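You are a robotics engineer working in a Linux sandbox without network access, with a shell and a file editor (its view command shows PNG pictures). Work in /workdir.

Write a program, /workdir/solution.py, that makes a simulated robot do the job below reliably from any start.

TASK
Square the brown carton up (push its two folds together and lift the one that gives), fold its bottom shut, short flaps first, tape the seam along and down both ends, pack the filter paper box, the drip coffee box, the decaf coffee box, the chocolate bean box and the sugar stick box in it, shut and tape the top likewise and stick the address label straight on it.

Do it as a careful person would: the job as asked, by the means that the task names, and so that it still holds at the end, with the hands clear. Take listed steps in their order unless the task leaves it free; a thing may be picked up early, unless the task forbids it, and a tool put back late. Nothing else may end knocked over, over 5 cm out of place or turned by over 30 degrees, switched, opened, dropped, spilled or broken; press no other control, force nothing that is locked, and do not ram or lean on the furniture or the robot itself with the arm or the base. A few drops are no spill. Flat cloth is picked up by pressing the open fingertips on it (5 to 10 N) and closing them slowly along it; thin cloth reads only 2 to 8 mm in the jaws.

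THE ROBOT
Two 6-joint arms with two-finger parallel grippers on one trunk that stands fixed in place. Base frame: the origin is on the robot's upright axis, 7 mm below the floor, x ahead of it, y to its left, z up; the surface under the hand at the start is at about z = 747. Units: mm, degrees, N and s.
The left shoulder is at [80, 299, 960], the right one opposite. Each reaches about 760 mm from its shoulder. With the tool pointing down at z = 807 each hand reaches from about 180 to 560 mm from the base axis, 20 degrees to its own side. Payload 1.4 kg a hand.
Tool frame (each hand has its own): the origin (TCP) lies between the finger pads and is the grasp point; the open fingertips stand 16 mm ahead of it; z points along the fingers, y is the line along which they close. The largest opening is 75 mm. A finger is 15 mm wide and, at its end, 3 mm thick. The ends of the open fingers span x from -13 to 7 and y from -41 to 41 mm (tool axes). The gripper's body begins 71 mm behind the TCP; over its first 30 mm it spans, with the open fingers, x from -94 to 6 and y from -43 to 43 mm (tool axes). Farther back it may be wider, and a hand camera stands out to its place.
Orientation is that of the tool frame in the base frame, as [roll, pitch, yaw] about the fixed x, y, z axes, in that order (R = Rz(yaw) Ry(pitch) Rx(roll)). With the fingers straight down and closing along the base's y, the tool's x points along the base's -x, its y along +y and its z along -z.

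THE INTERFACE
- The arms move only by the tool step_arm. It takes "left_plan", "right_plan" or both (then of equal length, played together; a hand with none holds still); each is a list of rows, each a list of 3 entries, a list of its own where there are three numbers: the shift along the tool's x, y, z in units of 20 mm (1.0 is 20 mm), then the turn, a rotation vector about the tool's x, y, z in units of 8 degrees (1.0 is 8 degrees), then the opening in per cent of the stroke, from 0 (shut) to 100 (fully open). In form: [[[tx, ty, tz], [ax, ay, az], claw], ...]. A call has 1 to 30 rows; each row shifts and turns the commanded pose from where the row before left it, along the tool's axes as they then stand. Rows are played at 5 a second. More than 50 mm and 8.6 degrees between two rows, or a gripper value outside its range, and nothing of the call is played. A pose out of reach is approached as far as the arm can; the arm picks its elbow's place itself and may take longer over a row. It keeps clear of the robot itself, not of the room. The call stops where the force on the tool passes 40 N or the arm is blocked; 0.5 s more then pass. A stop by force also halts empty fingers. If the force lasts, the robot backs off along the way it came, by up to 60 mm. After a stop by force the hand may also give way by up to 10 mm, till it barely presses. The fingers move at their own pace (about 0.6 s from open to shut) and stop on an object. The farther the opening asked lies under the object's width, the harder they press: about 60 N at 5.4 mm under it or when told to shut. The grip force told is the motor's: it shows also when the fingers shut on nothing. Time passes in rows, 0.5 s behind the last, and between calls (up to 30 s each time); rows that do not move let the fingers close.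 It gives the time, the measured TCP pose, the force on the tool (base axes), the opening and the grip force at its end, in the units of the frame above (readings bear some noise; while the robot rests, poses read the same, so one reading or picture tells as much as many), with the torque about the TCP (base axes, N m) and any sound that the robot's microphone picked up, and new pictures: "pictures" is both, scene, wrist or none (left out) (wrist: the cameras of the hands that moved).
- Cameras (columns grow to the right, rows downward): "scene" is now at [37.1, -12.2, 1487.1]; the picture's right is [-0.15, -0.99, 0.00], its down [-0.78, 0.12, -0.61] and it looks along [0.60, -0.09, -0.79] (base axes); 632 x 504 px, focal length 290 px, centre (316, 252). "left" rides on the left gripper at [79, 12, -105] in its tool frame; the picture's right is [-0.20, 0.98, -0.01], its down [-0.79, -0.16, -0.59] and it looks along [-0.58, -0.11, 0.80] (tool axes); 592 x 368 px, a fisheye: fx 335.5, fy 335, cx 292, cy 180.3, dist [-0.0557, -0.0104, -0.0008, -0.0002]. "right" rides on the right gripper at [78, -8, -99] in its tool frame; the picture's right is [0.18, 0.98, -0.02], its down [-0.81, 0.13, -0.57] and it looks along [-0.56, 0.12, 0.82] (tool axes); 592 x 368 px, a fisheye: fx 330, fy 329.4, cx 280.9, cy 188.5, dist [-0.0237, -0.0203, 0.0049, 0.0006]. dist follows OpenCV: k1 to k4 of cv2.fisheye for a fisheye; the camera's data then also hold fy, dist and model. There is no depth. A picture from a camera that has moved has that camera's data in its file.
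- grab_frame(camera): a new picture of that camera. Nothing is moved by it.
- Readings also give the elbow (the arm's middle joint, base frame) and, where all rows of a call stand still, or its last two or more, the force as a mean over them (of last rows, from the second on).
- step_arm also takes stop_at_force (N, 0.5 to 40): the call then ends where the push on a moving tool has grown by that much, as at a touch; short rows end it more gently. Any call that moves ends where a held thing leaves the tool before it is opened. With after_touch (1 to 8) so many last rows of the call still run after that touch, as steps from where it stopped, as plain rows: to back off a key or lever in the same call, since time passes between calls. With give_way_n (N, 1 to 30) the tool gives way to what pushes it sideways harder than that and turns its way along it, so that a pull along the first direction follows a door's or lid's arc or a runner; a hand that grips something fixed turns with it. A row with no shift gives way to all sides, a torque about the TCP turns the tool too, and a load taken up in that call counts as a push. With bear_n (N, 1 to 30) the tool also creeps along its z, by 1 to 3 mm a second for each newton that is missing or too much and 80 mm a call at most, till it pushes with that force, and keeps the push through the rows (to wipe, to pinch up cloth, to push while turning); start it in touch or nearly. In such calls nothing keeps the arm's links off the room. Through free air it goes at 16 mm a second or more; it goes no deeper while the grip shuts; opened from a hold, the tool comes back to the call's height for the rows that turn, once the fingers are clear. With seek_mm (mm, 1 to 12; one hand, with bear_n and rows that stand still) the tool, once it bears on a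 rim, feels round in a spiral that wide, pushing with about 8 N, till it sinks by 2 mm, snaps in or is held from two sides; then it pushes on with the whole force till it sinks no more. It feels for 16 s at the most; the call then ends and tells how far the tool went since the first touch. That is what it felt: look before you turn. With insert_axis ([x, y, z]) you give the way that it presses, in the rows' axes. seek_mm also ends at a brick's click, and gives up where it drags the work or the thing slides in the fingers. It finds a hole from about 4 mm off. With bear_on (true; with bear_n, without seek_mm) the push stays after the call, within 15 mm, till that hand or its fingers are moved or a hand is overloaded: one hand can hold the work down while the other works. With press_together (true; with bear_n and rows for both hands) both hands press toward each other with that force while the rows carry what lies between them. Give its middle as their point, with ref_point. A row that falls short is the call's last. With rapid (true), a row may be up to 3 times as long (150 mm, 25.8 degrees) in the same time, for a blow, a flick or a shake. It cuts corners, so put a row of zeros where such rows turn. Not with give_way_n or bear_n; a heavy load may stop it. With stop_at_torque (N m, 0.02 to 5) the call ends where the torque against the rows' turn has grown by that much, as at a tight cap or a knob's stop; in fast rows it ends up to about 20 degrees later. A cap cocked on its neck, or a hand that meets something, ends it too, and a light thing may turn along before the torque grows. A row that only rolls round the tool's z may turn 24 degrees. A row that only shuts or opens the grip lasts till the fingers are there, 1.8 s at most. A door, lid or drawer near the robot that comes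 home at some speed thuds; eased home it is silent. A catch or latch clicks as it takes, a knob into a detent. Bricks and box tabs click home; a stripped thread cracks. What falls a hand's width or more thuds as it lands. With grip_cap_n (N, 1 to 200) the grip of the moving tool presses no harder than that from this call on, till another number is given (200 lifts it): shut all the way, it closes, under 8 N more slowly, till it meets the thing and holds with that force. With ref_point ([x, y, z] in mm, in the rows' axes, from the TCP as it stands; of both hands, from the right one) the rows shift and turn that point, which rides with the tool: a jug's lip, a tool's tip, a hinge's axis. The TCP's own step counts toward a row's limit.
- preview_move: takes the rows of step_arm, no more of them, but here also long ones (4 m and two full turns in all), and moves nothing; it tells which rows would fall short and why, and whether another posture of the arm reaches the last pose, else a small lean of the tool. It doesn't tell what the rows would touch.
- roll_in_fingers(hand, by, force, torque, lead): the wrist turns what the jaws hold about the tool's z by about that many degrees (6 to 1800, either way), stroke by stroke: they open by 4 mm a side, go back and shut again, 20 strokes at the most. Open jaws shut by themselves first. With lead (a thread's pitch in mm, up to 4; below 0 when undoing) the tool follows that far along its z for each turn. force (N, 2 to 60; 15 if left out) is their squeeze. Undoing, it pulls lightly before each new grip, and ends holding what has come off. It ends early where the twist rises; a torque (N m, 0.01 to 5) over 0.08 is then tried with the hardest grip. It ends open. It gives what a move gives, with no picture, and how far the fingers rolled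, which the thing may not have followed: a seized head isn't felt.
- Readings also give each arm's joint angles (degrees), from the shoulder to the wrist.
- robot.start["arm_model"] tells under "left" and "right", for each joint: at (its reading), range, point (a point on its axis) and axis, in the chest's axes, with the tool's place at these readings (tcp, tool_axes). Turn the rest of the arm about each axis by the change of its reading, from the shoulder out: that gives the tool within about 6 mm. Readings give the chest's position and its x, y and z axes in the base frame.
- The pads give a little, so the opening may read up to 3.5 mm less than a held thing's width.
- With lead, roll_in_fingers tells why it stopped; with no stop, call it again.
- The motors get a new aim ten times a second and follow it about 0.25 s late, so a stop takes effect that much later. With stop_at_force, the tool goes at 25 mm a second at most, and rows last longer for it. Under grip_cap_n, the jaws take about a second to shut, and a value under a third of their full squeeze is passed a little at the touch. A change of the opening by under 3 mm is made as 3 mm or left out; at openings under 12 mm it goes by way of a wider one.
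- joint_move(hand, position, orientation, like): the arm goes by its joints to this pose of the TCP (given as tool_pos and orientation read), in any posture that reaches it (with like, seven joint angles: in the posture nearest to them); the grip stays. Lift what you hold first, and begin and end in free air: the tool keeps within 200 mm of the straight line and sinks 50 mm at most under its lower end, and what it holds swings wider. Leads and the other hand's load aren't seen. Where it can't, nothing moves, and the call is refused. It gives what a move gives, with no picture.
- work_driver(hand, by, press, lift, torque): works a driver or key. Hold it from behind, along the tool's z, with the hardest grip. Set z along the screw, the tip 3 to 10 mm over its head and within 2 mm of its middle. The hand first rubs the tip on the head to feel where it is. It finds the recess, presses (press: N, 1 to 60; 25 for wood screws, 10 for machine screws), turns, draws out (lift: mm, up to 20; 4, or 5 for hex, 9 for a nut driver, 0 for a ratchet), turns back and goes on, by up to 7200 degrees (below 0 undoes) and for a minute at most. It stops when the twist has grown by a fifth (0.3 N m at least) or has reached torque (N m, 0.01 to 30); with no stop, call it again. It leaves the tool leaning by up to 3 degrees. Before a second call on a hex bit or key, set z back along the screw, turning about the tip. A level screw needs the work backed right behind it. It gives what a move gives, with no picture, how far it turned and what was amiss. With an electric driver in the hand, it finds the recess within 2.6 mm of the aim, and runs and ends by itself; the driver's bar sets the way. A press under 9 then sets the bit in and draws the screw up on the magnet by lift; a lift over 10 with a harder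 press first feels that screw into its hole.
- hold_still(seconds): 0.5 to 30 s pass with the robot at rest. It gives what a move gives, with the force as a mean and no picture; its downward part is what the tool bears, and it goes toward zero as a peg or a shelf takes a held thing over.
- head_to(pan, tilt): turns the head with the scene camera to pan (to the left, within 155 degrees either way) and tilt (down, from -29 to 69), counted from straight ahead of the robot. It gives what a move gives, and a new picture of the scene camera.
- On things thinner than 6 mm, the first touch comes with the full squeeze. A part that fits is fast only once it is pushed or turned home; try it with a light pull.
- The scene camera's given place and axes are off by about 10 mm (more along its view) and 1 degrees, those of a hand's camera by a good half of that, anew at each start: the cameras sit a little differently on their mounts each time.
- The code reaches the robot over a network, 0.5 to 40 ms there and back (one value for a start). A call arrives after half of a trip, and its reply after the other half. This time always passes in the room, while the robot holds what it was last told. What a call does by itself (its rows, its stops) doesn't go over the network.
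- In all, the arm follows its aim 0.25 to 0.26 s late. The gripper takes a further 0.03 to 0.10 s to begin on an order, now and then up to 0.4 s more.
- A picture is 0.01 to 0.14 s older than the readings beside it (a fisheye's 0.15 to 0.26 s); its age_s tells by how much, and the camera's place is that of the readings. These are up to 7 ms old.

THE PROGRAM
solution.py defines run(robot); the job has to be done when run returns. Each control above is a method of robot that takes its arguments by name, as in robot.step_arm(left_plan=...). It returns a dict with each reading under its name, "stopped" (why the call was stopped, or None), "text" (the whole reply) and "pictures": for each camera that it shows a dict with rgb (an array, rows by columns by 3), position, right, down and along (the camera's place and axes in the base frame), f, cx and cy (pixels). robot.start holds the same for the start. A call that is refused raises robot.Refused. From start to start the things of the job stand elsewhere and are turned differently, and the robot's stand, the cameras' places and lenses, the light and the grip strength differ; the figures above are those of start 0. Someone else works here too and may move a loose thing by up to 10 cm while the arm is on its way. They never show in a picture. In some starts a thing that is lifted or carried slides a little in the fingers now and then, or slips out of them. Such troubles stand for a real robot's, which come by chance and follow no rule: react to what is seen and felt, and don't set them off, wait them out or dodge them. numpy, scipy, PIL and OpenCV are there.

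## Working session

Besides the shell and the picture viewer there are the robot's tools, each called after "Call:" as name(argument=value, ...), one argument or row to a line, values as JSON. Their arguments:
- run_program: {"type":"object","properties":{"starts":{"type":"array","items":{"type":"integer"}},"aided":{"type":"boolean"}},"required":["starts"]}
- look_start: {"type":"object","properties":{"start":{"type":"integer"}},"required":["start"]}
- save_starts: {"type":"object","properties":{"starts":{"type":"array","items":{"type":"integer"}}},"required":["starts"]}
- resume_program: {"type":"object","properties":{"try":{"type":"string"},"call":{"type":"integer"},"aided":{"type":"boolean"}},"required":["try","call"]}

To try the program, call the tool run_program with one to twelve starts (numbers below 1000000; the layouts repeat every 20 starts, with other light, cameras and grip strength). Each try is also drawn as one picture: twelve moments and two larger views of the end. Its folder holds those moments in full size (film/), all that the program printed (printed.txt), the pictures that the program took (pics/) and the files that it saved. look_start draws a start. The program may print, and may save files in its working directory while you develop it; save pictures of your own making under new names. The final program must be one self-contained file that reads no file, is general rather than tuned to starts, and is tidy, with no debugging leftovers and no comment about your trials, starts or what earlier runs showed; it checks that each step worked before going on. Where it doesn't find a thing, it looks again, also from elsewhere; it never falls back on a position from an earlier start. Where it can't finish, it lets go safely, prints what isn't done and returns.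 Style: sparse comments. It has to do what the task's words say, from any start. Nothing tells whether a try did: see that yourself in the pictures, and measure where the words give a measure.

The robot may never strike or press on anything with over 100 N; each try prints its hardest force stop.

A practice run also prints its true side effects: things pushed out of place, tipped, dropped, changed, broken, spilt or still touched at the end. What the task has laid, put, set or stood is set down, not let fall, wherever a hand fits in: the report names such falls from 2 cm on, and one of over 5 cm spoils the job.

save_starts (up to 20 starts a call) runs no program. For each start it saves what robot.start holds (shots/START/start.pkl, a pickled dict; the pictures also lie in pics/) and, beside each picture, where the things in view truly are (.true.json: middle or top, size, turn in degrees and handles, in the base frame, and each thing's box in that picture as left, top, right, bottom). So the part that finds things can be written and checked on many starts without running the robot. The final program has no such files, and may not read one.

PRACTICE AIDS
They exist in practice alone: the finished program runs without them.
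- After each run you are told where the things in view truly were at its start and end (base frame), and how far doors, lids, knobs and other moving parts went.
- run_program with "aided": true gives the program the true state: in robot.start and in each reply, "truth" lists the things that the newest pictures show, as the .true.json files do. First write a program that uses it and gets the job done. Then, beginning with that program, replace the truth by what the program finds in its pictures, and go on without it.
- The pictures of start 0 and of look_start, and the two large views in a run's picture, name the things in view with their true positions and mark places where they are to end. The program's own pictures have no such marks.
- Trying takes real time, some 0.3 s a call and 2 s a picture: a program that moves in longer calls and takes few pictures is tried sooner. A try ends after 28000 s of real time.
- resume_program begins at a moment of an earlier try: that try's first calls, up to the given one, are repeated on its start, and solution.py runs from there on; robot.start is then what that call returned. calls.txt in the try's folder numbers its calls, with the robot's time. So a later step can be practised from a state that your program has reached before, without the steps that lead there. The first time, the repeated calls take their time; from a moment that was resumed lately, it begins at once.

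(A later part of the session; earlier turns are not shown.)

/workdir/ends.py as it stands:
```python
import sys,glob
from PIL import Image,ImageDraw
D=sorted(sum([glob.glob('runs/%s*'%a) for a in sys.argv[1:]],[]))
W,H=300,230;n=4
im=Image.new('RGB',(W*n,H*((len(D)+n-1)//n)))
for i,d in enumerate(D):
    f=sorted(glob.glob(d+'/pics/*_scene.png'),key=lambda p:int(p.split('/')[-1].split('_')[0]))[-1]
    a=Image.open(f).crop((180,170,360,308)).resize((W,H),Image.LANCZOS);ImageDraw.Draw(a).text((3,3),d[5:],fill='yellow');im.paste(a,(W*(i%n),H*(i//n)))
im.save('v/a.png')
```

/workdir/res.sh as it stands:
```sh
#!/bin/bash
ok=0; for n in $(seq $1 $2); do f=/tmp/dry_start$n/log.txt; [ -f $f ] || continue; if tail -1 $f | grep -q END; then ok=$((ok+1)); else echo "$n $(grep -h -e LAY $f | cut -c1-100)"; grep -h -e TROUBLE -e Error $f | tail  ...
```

View /workdir/v/a.png

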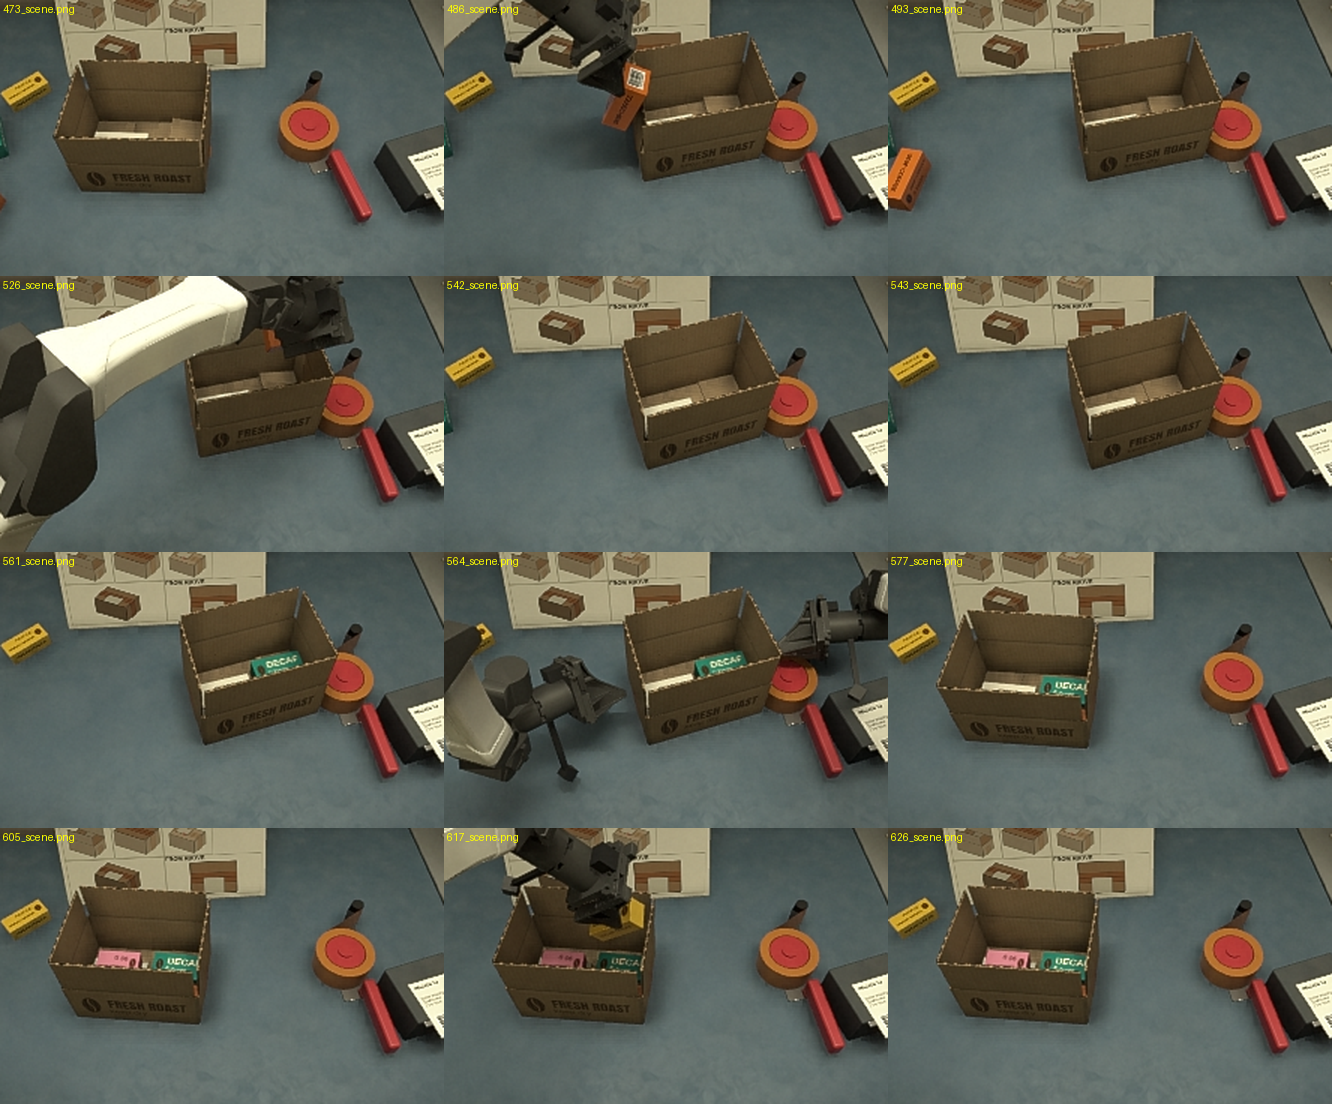

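```bash
cd /workdir && python3 ends.py 101; ./res.sh 3200 3329 | tail -20; wc -l src/*; ps aux | grep -c dry.py
```

```text
3223 LAY 735 555 228 10 | 540 -118 -13 | 525 -300 -3 | 851 -29 0 | 730 69
TROUBLE the filter paper box does not lie so that it can be packed pack_boxes:2834 pack_box:2569
GAVE UP
3240 LAY 739 558 239 -16 | 595 -151 -23 | 454 -323 -4 | 906 136 4 | 685 79
TROUBLE slipped pack_boxes:2834 pack_box:2570 take_box:2320 bstate:3035
TROUBLE slipped pack_boxes:2834 pack_box
3241 LAY 750 365 184 -27 | 396 -173 -5 | 338 -394 6 | 743 -88 0 | 652 -19
TROUBLE moved make_room:2804 clear_boxes:2487 <genexpr>:2487 shift_box:2393
  fist right 19 [  19.    5. -134.]
ok 39
     1 src/ORDER
   361 src/boxes.py
   192 src/calib.py
    51 src/cam.py
   290 src/fold.py
   146 src/kin.py
   203 src/label.py
   120 src/main.py
    95 src/move.py
   247 src/plan.py
   230 src/rig.py
   541 src/see.py
   324 src/tape.py
   113 src/things.py
  2914 total
6
```

View /workdir/v/a.png

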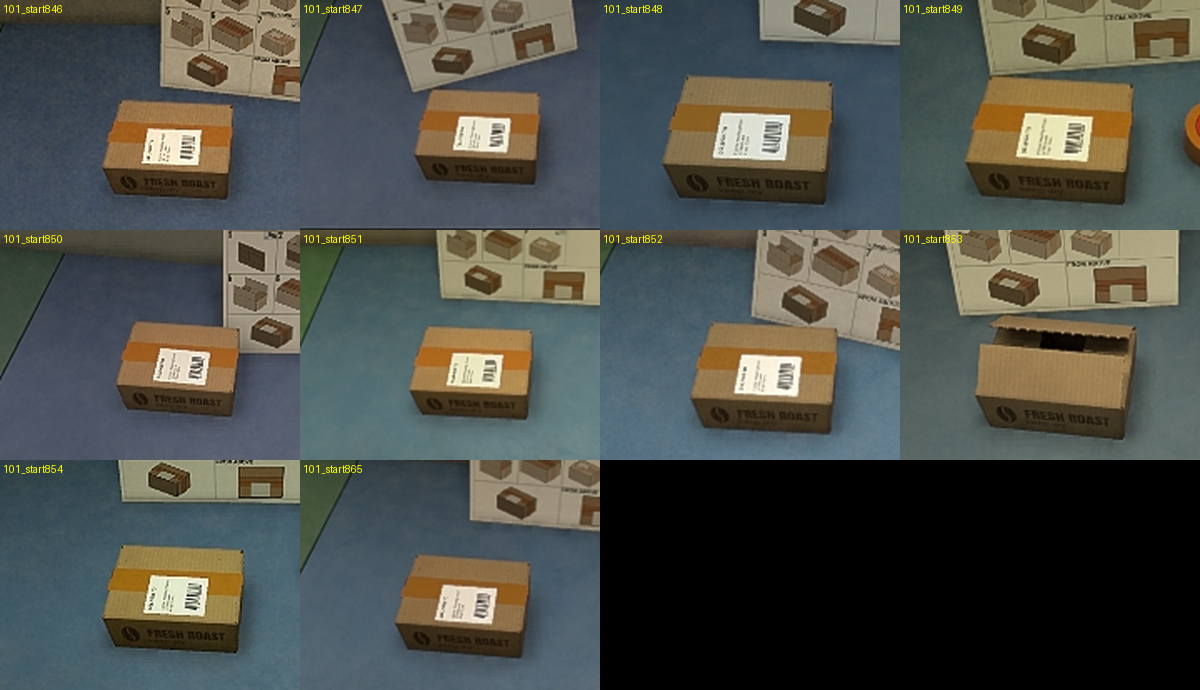

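```bash
cd /workdir && cat src/boxes.py
```

```text
# Across, along and above the table, in the carton: one at its left end, two side by side at its right, two on top.
SLOTS = dict(zip(BOXES, ((0, 53, 7), (-15, -55, 7), (17, -55, 7), (0, 45, 35), (14, -50, 47))))
# Where each had best wait on the table, so that there is room for all.
WAITING = dict(zip(BOXES, ((355, 340), (485, 340), (475, 445), (345, 440), (600, 380))))
SQUEEZE = dict(zip(BOXES, (11, 20, 20, 20, 20)))
WEIGHTS = dict(zip(BOXES, (0.5, 2, 2, 1.5, 1.2)))


def box_grip(size, along, pitch, flip=0):
    return pose((0, 0, 0), rz(180 * (flip > 0))) @ pose((along, 0, max(21 - size[2] / 2, size[2] / 2 - 13)), ry(-pitch) @ DOWN)


def packed_block(carton, name):
    x, y, z = SLOTS[name]
    return Block(carton.place @ pose((-48 if name == "drip coffee box" else x, y, z + BOXES[name][2] / 2), rz(90)), BOXES[name])


def way_in(carton, name, roll, side_mid, shift, lean_mid, lean_top):
    """Poses of a box from above the carton down to its slot."""
    (x, y, z), size = SLOTS[name], BOXES[name]
    z += size[2] / 2 + size[1] / 2 * abs(math.sin(math.radians(roll)))
    top = HIGH + FLAP + 28 + size[2] / 2
    marks, keys = (z + 15, (z + top) / 2, top), np.transpose([(x, y, roll), (side_mid, y + shift, lean_mid), (0, y + shift, lean_top)])
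    steps = [[np.interp(h, marks, key) for key in keys] + [h] for h in np.r_[np.linspace(top, z + 15, 7), z]]
    return [carton.place @ pose((x, y, h), ry(-lean) @ rz(-90)) for x, y, lean, h in steps]


def packing_plan(cell, carton, name, reach=lambda along, pitch: np.inf):
    size, balls = BOXES[name], hand_balls(BOXES[name][1] + 4)
    packed = [packed_block(carton, n) for n in list(BOXES)[:list(BOXES).index(name)]]
    solids, shaft = Solids(carton.shaft() + packed + cell.blocks["table"]), Solids(carton.shaft())
    corners = Block(np.eye(4), size).balls(200)

    def score(v):
        value, grip = reach(*v[:2]), box_grip(size, *v[:2])
        for B, slack, mouth in zip(way_in(carton, name, *v[2:])[::-1], (6, 6, 4, 2, 0, 0, 0, 0), (9, 9, 6, 3, 0, -3, -3, 0)):
            if value > -40:
                value = min(value, ease("left", B @ grip, balls, solids) + slack, shaft.room(moved(B, corners)) + mouth)
        return value - abs(v[2]) / 8 - abs(v[0]) * WEIGHTS[name] / 30

    x, end = SLOTS[name][0], size[0] / 2 - 11
    seeds = [(along, pitch, 0, x / 2, -SLOTS[name][1] / 7, 0, 10) for along, pitch in ((10, 42), (-25, 15), (end, -6))]
    value, v = search(score, (-end, -25, -16, -30, -15, -15, -15), (end, 48, 16, 30, 15, 15, 30), 14, 100, seeds)
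    return value, v[:2], way_in(carton, name, *v[2:])


def canted(B, size, roll):
    """A box tipped on one long edge, as it is held when the hand leans to the side."""
    return B @ pose((0, 0, (np.abs(rx(roll)[2]) @ size - size[2]) / 2), rx(roll))


def grasp_ease(cell, hand, name, more=()):
    """A measure of how well the hand gets at this box when it lies at B."""
    size, solids = cell.blocks[name][0].size, Solids(cell.solids(name, "table").blocks + list(more))
    balls = hand_balls(size[1] + 18)

    def measure(B, along, pitch, flip, roll=0):
        T = canted(B, size, roll) @ box_grip(size, along, pitch, flip)
        value = ease(hand, T, balls, solids)
        return (value if value < -100 else min(value, ease(hand, raised(T, 50), balls, solids))) - abs(roll) / 4

    return measure


GRASPS = (-26, -25, -1, -12), (26, 48, 1, 12)


def best_grasp(measure, B):
    return search(lambda v: measure(B, *v), *GRASPS, 12, 80)


def take_box(cell, hand, name, along, pitch, flip, roll=0):
    B, size = cell.blocks[name][0].T, cell.blocks[name][0].size
    grip = box_grip(size, along, pitch, flip)
    cell.travel(hand, raised(canted(B, size, roll) @ grip, 50), size[1] + 20)
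    cell.settle(hand)
    seen = confirm_box(cell, hand, name)
    T = cell.taken_at = raised(within_reach(hand, [raised(canted(A, size, roll) @ grip, 50) for A in (seen, B)]), -50)
    cell.move({hand: [raised(T, 40), raised(T, 2)]}, speed=50)
    cell.dry_width = size[1]
    cell.grip(hand, 0, grip_cap_n=SQUEEZE[name])
    if abs(cell.opening(hand) - size[1]) > 5:
        cell.doubted = B
        let_go(cell, hand, size[1] + 20)
        raise Trouble("the %s hand missed the %s" % (hand, name))
    del cell.blocks[name]
    cell.hold(hand, name, Block(inv(grip), size).balls(), WEIGHTS[name], inv(grip)[:3, 3])
    cell.go(hand, raised(T, 50), speed=60)
    bstate(cell, name, cell.at(hand) @ inv(grip), hand)


def let_go(cell, hand, width, way=UP):
    cell.hold(hand)
    cell.grip(hand, width)
    clear = pose(35 * way) @ cell.aim(hand)
    cell.move({hand: [clear, raised(clear, 50 - 35 * way[2])]}, speed=80, grip_cap_n=200)


def put_back(cell, hand):
    cell.travel(hand, raised(cell.taken_at, 50), speed=150)
    cell.go(hand, cell.taken_at, speed=40, dwell=1)
    let_go(cell, hand, cell.opening(hand) + 18)


def sure_ease(measure, B, grasp):
    """How well the left hand gets at a box, should it lie a little farther off."""
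    return min(measure(pose(d * unit((B[:3, 3] - foot("left")) * (1, 1, 0))) @ B, *grasp) for d in (0, 15))


def shifting_plan(cell, name, zone, hand, later):
    """How this hand can set a box down flat and clear of the zone, at a place that rates well by later."""
    B, size = cell.blocks[name][0].T, cell.blocks[name][0].size
    measure, others, toppled = grasp_ease(cell, hand, name), cell.solids(name, "table"), size[2] > BOXES[name][2]

    def place(v):
        return raised(spot(cell, *v[-3:]), size[2] / 2)

    def laid(v):
        return canted(place(v), size, v[5] + toppled * math.copysign(54, v[5]))

    def fit(v):
        outline = Block(place(v), size + (0, toppled * size[2], 0)).balls(25)
        room = min(12, others.room(outline) - 12, zone.room(outline) + 8, (cell.inland(outline).min() - 5) / 2)
        return min(room, later(place(v))) if room > -15 else room - 200

    def room(v):
        value = min(measure(B, *v[:4]) + 6, fit(v))
        if value < -90:
            return value
        above = Solids(cell.blocks["table"]).room(moved(laid(v) @ box_grip(size, *v[:2], v[4]), hand_balls(size[1] + 18)))
        return min(value, measure(laid(v), *v[:2], v[4]) - abs(v[5]) / 4, above + 20)

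    def astray(v):
        return np.linalg.norm(np.subtract(v[-3:-1], WAITING[name])) ** 0.5 / 2

    value, first = best_grasp(measure, B)
    if value < -3:
        return value, None
    spots = [WAITING[name], *itertools.product(range(240, 640, 50), range(140, 640, 50))]
    spots = [(*at, yaw) for at in spots for yaw in range(-100, 101, 25)]
    seeds = [np.r_[first, flip, 0, s] for s in sorted(spots, key=lambda s: astray(s) - fit(s))[:60] for flip in (-1, 1)]
    v = search(lambda v: room(v) - astray(v), GRASPS[0] + (-1, -8, 200, 100, -130), GRASPS[1] + (1, 8, 660, 640, 130), 10, 0, seeds)[1]
    return room(v), (hand, v[:4], laid(v), box_grip(size, *v[:2], v[4]), v[-3:])


def shift_box(cell, name, zone):
    """Sets a box where the left hand can take it as packing needs, or else at least better than now."""
    carton, zone, box = Carton(spot(cell, *BENCH), 3), Solids(zone), cell.blocks[name][0]
    measure, size = grasp_ease(cell, "left", name, [carton.block]), box.size
    may_stay = zone.room(box.balls(25)) > -8 and size[2] == BOXES[name][2]
    for i, grasp in enumerate((packing_plan(cell, carton, name)[1], (0, 12), (-15, 40))):
        if i and may_stay and max(measure(box.T, *grasp, flip) for flip in (-1, 1)) > 3:
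            return False
        plans = [shifting_plan(cell, name, zone, hand, lambda B: sure_ease(measure, B, (*grasp, 0))) for hand in HANDS]
        value, plan = max(plans, key=lambda p: p[0])
        if value >= 3:
            break
    else:
        return False
    hand, grasp, laid, grip, place = plan
    note('shift', name, hand, i, round(value), grasp.round(), place.round())
    take_box(cell, hand, name, *grasp)
    cell.travel(hand, raised(laid @ grip, 50), speed=150)
    cell.go(hand, laid @ grip, speed=25, dwell=1, stop_at_force=20)
    let_go(cell, hand, size[1] + 18, laid[:3, 2])
    cell.blocks[name] = [lying(cell, place, BOXES[name])]
    bstate(cell, name, cell.blocks[name][0].T)
    return True


def pushed(block, point, normal, length):
    """Where a box slides to when a smooth finger pushes square onto its side at this point."""
    B, spread = block.T, np.sum(block.size[:2] ** 2) / 4.5
    finger, step = apply(B, point), -length / 8 * B[:3, :3] @ normal
    for i in range(8):
        n = B[:3, :3] @ normal
        lever = np.cross(finger + i * step - B[:3, 3], n)[2]
        turn = step @ n / (spread + lever ** 2)
        B = pose(B[:3, 3] + turn * spread * n, rz(math.degrees(turn * lever)) @ B[:3, :3])
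        yield B


def fetch_box(cell, name):
    """Hooks a box that is out of reach, or hemmed in, and draws it to a better place."""
    block, fist = cell.blocks[name][0], hand_balls(0)
    outline, own = Block(np.eye(4), block.size).balls(25), Solids([block])
    solids, others = cell.solids(name), cell.solids(name, "table")
    tight, bearing = min(10, others.room(moved(block.T, outline)) - 2), math.degrees(math.atan2(*(block.T[:3, 3] - foot("left"))[1::-1]))

    def worth(B):
        way = B[:2, 3] - foot("left")[:2]
        far, reach = np.linalg.norm(way), min(545 + 140 * abs(unit(way) @ B[:2, 0]), 665)
        return -max(far - reach, 260 - far, 0) - max(far - 640, 0) - max(far - 520, 0) / 4 + 2 * min(others.room(moved(B, outline)) - 25, 0)

    def stroke(v):
        face, R = rz(90 * int(v[0])), rz(bearing) @ slant(*v[2:])
        point = face @ (np.abs(face.T @ block.size) * (0.5, 0.6 * (v[0] % 1 - 0.5), 0.5))
        touch = tip(apply(block.T, point) - 12 * R[:, 2] / R[2, 2], R)
        return [pose(s * block.T[:3, :3] @ face[:, 0]) @ touch for s in (24, 4 - v[1])], list(pushed(block, point, face[:, 0], v[1]))

    def score(v):
        (first, last), places = stroke(v)
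        clear = min([0, own.room(moved(first, fist)) - 4]
                    + [ease("left", raised(T, z), fist, solids) - 2 for T in (first, last) for z in (0, 30)])
        if clear < -90:
            return 10 * clear
        clear = min([clear, cell.inland(moved(places[-1], outline)).min() - 10] + [others.room(moved(B, outline)) - tight for B in places])
        return 10 * clear + worth(places[-1]) - v[1] / 10 - v[3] / 20 - max(gap(block.T, places[-1])[1] - 25, 0)

    def best_on(face):
        seeds = itertools.product((face + 0.1, face + 0.5, face + 0.9), [40], (-15, 0, 15), (20, 45, 58), (-110, 100))
        return search(score, (face, 5, -50, 5, -125), (face + 0.999, 60, 50, 66, 125), samples=50, seeds=seeds)

    value, v = max(map(best_on, range(4)), key=lambda found: found[0])
    (first, last), places = stroke(v)
    note('fetch', name, round(worth(block.T)), round(value), v.round(1), places[-1][:2, 3].round(), round(heading(places[-1])))
    if value < worth(block.T) + 3:
        return False
    cell.travel("left", raised(first, 30), 0)
    cell.settle("left")
    confirm_box(cell, "left", name)
    back = blend(last, first, 12 / (20 + v[1]))
    cell.move({"left": [first, Goal(last, push=WEIGHTS[name] * unit(last[:3, 3] - first[:3, 3]) / 2), back, raised(back, 35)]}, speed=40)
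    cell.blocks[name] = [Block(places[-1], block.size)]
    bstate(cell, name, places[-1])
    return True


def working_zone(cell):
    return [Block(spot(cell, 475, 80), (650, 460, 200))]


def in_the_way(cell, name, zone):
    return Solids(zone).room(cell.blocks[name][0].balls(25)) < -8


def make_way(cell, name, zone):
    """Moves another box off the handiest part of the table."""
    handy = [Block(spot(cell, 400, 345), (280, 160, 200))]
    others = [n for n in reversed(BOXES) if n not in (name, *cell.packed) and in_the_way(cell, n, handy)]
    return any(shift_box(cell, n, zone + handy) for n in others)


def clear_boxes(cell, zone, urgent=None):
    """Moves the boxes out of the zone, and those that the standing carton would put out of reach."""
    standing = [Carton(spot(cell, *BENCH), 3).block]

    def awkward(name):
        return best_grasp(grasp_ease(cell, "left", name, standing), cell.blocks[name][0].T)[0] < 3

    for _ in range(16):
        see_boxes(cell)
        waiting = [n for n in BOXES if n not in cell.packed and (in_the_way(cell, n, zone) or awkward(n))]
        waiting.sort(key=lambda n: cell.blocks[n][0].T[0, 3])
        stuck = [n for n in waiting if not urgent or in_the_way(cell, n, urgent)]
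        if not any(shift_box(cell, n, zone) for n in waiting) and not any(fetch_box(cell, n) or make_way(cell, n, zone) for n in stuck):
            break
    note('left', [(n[:5], in_the_way(cell, n, zone)) for n in waiting])


def get_past_carton(cell, name):
    """Slides the carton off a box that it hems in, for as long as it takes to move that box."""
    box, others = cell.blocks[name][0], cell.solids("carton", "table")

    def room(carton):
        return Solids([carton.block]).room(box.balls(25))

    cartons = [cell.carton.at(spot(cell, *BENCH) @ pose((0, y, 0))) for y in (-160, -120, -80, 50)]
    aside = max([c for c in cartons if others.room(c.block.balls(40)) > 10], key=room, default=cell.carton)
    if room(cell.carton) > min(90, room(aside) - 15) or best_grasp(grasp_ease(cell, "left", name), box.T)[0] > 3:
        return False
    note('aside', aside.place[:2, 3].round())
    move_carton(cell, aside)
    clear_boxes(cell, [Block(spot(cell, *BENCH), (WIDE + 70, LONG + 70, 200))])
    to_bench(cell)
    return not alike(box.T, cell.blocks[name][0].T)


def backstop(cell, y, beside):
    """The right fist against the carton's near wall, clear of the left hand at these poses, and the pose before it."""
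    fist, solids, body = hand_balls(0), cell.solids("carton"), Solids([cell.carton.block])

    def poses(v):
        return [cell.carton.place @ tip((-WIDE / 2 - off, y, 60), slant(*v)) for off in (3, 28)]

    def score(v):
        apart = [cell.apart({"left": Goal(L), "right": Goal(poses(v)[0])}) for L in beside]
        return min(10 * body.room(moved(poses(v)[0], fist[8:])), *apart, *(ease("right", T, fist, solids) for T in poses(v)))

    return poses(search(score, (10, 40, -180), (70, 85, 180), 25, 60)[1])


def shove_box(cell, name):
    """Pushes a packed box against the near wall, to make room beside it, while the other hand keeps the carton from sliding."""
    carton, (x, y, z), size = cell.carton, SLOTS[name], BOXES[name]
    fist, solids = hand_balls(0), Solids(carton.shaft())
    first, last = x + size[1] / 2 + 16, size[1] + BOARD + 3 - WIDE / 2

    def way(v):
        marks = (first, z + size[2] + 14, 3), (first, z + 18, 3), (last, z + 14, -v[1]), (last + 12, z + size[2] + 14, -v[1] / 2)
        return [carton.place @ tip((a, y + v[2], h), ry(-lean) @ rz(-90) @ ry(-v[0]) @ DOWN) for a, h, lean in marks]

    def score(v):
        return min([12] + [ease("left", T, fist, solids) for T in way(v)]) - abs(v[2]) / 2 - abs(v[1] - 10) / 4

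    over, down, home, back = way(search(score, (0, 0, -5), (50, 14, 15), 11.5, 60)[1])
    stop, before = backstop(cell, y, (over, home))
    cell.travel("right", before, 0)
    cell.go("right", stop, speed=40)
    cell.move({"left": [over, down]}, speed=40)
    show(cell, 'down'); bstate(cell, name, carton.place)
    across = carton.place[:3, 0]
    for force in (2.5, 4, 5.5):
        cell.move({"left": Goal(home, push=-force * across), "right": Goal(stop, push=(force - 1) * across)}, speed=40, dwell=2)
        show(cell, 'shoved'); bstate(cell, name, carton.place)
        if across @ (cell.at("left") - home - cell.at("right") + stop)[:3, 3] < 4:
            break
    cell.move({"left": [home, back], "right": stop}, speed=40)
    cell.go("right", before, speed=60)
    cell.rest("right")


def pack_box(cell, name):
    best = packing_plan(cell, cell.carton, name)[0]
    for attempt in range(6):
        see_boxes(cell)
        if name in cell.packed:
            return
        B, measure = cell.blocks[name][0].T, grasp_ease(cell, "left", name)
        value, grasp, way = packing_plan(cell, cell.carton, name, lambda *g: 2 + max(measure(B, *g, flip) for flip in (-1, 1)))
        note('pack', name, round(best), grasp, round(value))
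        ready = cell.blocks[name][0].size[2] == BOXES[name][2] and value > min(best - 2.5, 7) - attempt / 2
        if ready or attempt == 5:
            break
        if not (shift_box(cell, name, []) or fetch_box(cell, name) or get_past_carton(cell, name) or make_way(cell, name, [])):
            break
    if value < -8:
        raise Trouble("the %s does not lie so that it can be packed" % name)
    take_box(cell, "left", name, *grasp, max((-1, 1), key=lambda flip: measure(B, *grasp, flip)))
    way = [B @ box_grip(BOXES[name], *grasp) for B in way]
    cell.travel("left", way[0], speed=150)
    cell.settle("left")
    confirm_carton(cell)
    cell.move({"left": way[1:]}, speed=50, dwell=1)
    show(cell, 'in', 'left')
    if cell.at("left")[2, 3] > way[-1][2, 3] + 12:
        cell.move({"left": way[-2::-1]}, speed=70)
        raise Trouble("the %s does not go down into its place" % name)
    cell.hold("left")
    cell.packed.append(name)
    cell.grip("left", BOXES[name][1] + 8)
    if name == "drip coffee box":
        cell.move({"left": way[-2:-5:-1]}, speed=70)
        cell.grip("left", 0, grip_cap_n=200)
        bstate(cell, name, cell.carton.place)
        shove_box(cell, name)
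        way = way[:-2]
    cell.move({"left": way[-2::-1]}, speed=70, grip_cap_n=200)
    bstate(cell, name, cell.carton.place)
```

```bash
cd /workdir && cat src/main.py src/move.py
```

```text
def make_room(cell):
    find_things(cell)
    goal = squaring_spot(cell)
    for _ in range(4):
        swept = [flat_block(blend(cell.flat, goal, s)) for s in (0.25, 0.5, 0.75, 1)]
        swept = [Block(b.T, b.size + (45, 45, 200)) for b in swept] + [Block(goal @ pose((0, 140, 0)), (160, 120, 200))]
        if np.all(np.less(gap(cell.flat, goal), (16, 4))):
            break
        clear_boxes(cell, working_zone(cell) + swept, swept)
        drag_flat(cell, goal)
        cell.rest()
        see_flat(cell)
    clear_boxes(cell, working_zone(cell) + swept)


def square_carton(cell):
    if cell.carton is None or find_flat_in(cell, cell.look()) is not None:
        cell.carton = None
        make_room(cell)
        square_up(cell)
        cell.rest()
    if abs(see_carton(cell).shear) > 30:
        raise Trouble("the carton does not stay open")


def turn_bottom_up(cell):
    roll_carton(cell, 1)


def turn_top_up(cell):
    roll_carton(cell, 3)
    clear_boxes(cell, working_zone(cell))


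def pack_boxes(cell):
    for name in BOXES:
        if name not in cell.packed:
            to_bench(cell, BENCH, lambda: cell.packed and packing_plan(cell, cell.carton, name)[0] > 6)
            pack_box(cell, name)


def tape_seam(cell):
    end = cell.carton.turns // 2
    if cell.carton.flaps[end, 1] < 45:
        fold_flaps(cell)
    if not cell.taped[end]:
        to_bench(cell, SEALING)
        take_gun(cell)
        if cell.holding["right"]:
            pass_gun(cell, "right", "left")
        run_tape(cell)
        cell.taped[end] = True
        free_hands(cell)
    cell.taped[end] = seam_is_taped(cell)
    if not cell.taped[end]:
        raise Trouble("the tape does not cover the seam")


def take_stock(cell, hand):
    """Notes what a hand has lost, and lets go of what it has caught without meaning to."""
    name, width = cell.holding[hand], cell.opening(hand)
    if name == "label" or cell.arms[hand].width > 8 or name and width > cell.span[hand] - 10:
        return
    if name and cell.carton and np.abs(apply(inv(cell.carton.place), cell.at(hand)[:3, 3])[:2]).max() < LONG:
        cell.lost_over_carton = name
    cell.hold(hand)
    cell.grip(hand, min(STROKE, width + 20), grip_cap_n=200)


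def free_hands(cell):
    """Puts back whatever the hands hold, and a tape gun that has fallen, and parks them."""
    for hand in HANDS:
        take_stock(cell, hand)
        if cell.holding[hand] in (*BOXES, "fallen gun"):
            put_back(cell, hand)
    cell.rest()
    if cell.gun_out and "gun" not in cell.holding.values():
        see_carton(cell)
        take_gun(cell)
    if cell.holding["left"] == "gun":
        pass_gun(cell, "left", "right")
    if cell.holding["right"] == "gun":
        return_gun(cell)
    cell.rest()


STEPS = [("look the table over", get_ready), ("make room", make_room), ("square the carton", square_carton),
         ("turn its bottom up", turn_bottom_up), ("fold the bottom", fold_flaps), ("tape the bottom", tape_seam),
         ("turn it top up", turn_top_up), ("pack the boxes", pack_boxes), ("fold the top", fold_flaps),
         ("tape the top", tape_seam), ("stick the label on", stick_label)]


def persist(cell, step, tries=7):
    done = False
    for attempt in range(tries + 1):
        cell.retrying = attempt > 0
        try:
            if attempt:
                free_hands(cell)
            if not done and attempt < tries:
                step(cell)
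                done = True
                free_hands(cell)
            return done
        except Trouble as trouble:
            print("Trouble: %s." % trouble)
            note('TROUBLE', trouble, where())
    return False


def run(robot):
    cell = Cell(robot)
    for i, (_, step) in enumerate(STEPS):
        if not persist(cell, step):
            persist(cell, lambda _: [put_back(cell, h) for h in HANDS if cell.holding[h] == "label"], 2)
            print("Not done: %s." % ", ".join(name for name, _ in STEPS[i:]))
            return
    print("The carton is packed, taped and labelled.")


BENCH, FOLDING, SEALING = (462, 135, -2), (460, 115, 5), (479, 105, -6)


def spot(cell, x, y, yaw=0):
    return pose((x, y, cell.table), rz(yaw))


def together(cell, stages, **kw):
    return cell.move({h: [stage[h] for stage in stages] for h in HANDS}, **kw)


def carton_path(before, after, steps):
    """Poses of the carton's body on its way, each with the angle that it has rolled over its far lower edge."""
    rolled, way = after.turns - before.turns, []
    A, B = before.place @ pose((rolled * after.height, 0, 0)), after.place @ pose((-rolled * before.height, 0, 0))
    for s in np.linspace(0, 1, steps + 1):
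        lift, angle = rolled * np.interp(s, (0, 0.55, 0.75), (8, 10, 14 if after.turns == 1 else 1)), 90 * rolled * s
        edge = blend(A, B, min(1, s + 0.6 * rolled * s)) @ pose((0, 0, lift), ry(angle))
        way.append((edge @ inv(A) @ before.body, angle))
    return [(before.body, 0)] + way + [(after.body, 90 * rolled)]


def fist_on(hand, after, v, K, angle, off=0):
    """A fist on an end wall, level enough not to skid. Set off from each other, the fists keep a loose carton square."""
    s, facing = side(hand), axes(UP, x=np.cross(K[:3, 1], UP))
    x, z, spun = {1: (10 * s, -35, 52), 2: (52, 11, 32), 3: (-8, 39, 40)}[after.turns]
    spin = v[2] - s * min(angle, spun)
    return tip(apply(K, (x, s * (LONG / 2 + off), z)), facing @ rz(s * v[0]) @ rx(s * v[1]) @ axes((0, -s, 0), x=UP) @ rz(spin))


def fist_plan(cell, hand, before, after):
    fist, solids, path = hand_balls(0), cell.solids("carton"), carton_path(before, after, 3)
    marks = path + [(*path[0], 22), (*path[-1], 22)]

    def score(v):
        wall = Solids([Block(before.body, (400, LONG, 400))]).room(moved(fist_on(hand, after, v, *path[0]), fist[10:]))
        room = [ease(hand, fist_on(hand, after, v, *mark), fist, solids) for mark in marks]
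        return min(20, 4 * wall, *room) - abs(v[0] - 20) / 3 - abs(v[1] - 3) / 3

    value, v = search(score, (5, -5, -180), (58, 13, 180), 18, 90)
    note('  fist', hand, round(value), v.round())
    if value < -15:
        raise Trouble("the %s hand cannot get at the carton's end" % hand)
    return v


def move_carton(cell, after):
    """Slides the carton, or gives it a quarter roll, between both fists."""
    before, force = cell.carton, 6 + len(cell.packed)
    pull = 0.3 * len(cell.packed) * unit(after.place[:3, 3] - before.place[:3, 3] + UP / 1000)
    styles, path = {h: fist_plan(cell, h, before, after) for h in HANDS}, carton_path(before, after, 10)

    def stage(mark, off=0, push=0, pull=0):
        return {h: Goal(fist_on(h, after, styles[h], *mark, off), 0, pull - push * side(h) * mark[0][:3, 1]) for h in HANDS}

    for h in HANDS:
        cell.travel(h, stage(path[0], 22)[h].T, 0)
    confirm_carton(cell)
    cell.settle(*HANDS)
    together(cell, [stage(path[0]), stage(path[0], 0, force)], speed=40, dwell=2)
    together(cell, [stage(mark, 0, force, pull) for mark in path[:-1]], speed=50, dwell=2)
    show(cell, 'moved')
    together(cell, [stage(path[-1], 0, force, -UP)], speed=30, dwell=2)
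    together(cell, [stage(path[-1]), stage(path[-1], 22)], speed=40)
    show(cell, '>let go')
    set_carton(cell, after)


def roll_carton(cell, turns):
    """Rolls the carton on, away from the robot, till it has made so many quarter turns."""
    def room(after):
        outline = moved(inv(carton.body), carton.block.balls(50))
        return min(cell.solids("carton", "table").room(moved(K, outline)) for K, _ in carton_path(carton, after, 6)[2:])

    for _ in range(6):
        cell.rest()
        carton = see_carton(cell, (0, -1, 1))
        if carton.turns >= turns:
            break
        places = [spot(cell, *(BENCH if carton.turns else FOLDING)) @ pose((-back, 0, 0)) for back in (0, 30, 60)]
        move_carton(cell, best_of([carton.at(place, 1) for place in places], room, 12))
    if carton.turns != turns:
        raise Trouble("the carton does not come to stand the right way up")


def to_bench(cell, where=BENCH, good=lambda: False):
    bench, slack = spot(cell, *where), (9, 3, 15) if where == BENCH or cell.retrying else (15, 4, 15)
    for attempt in range(4):
        cell.rest()
        carton = see_carton(cell)
        if attempt == 3 or np.all(np.less((*gap(carton.place, bench), abs(carton.shear)), slack)) or good():
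            return
        move_carton(cell, carton.at(bench))
```

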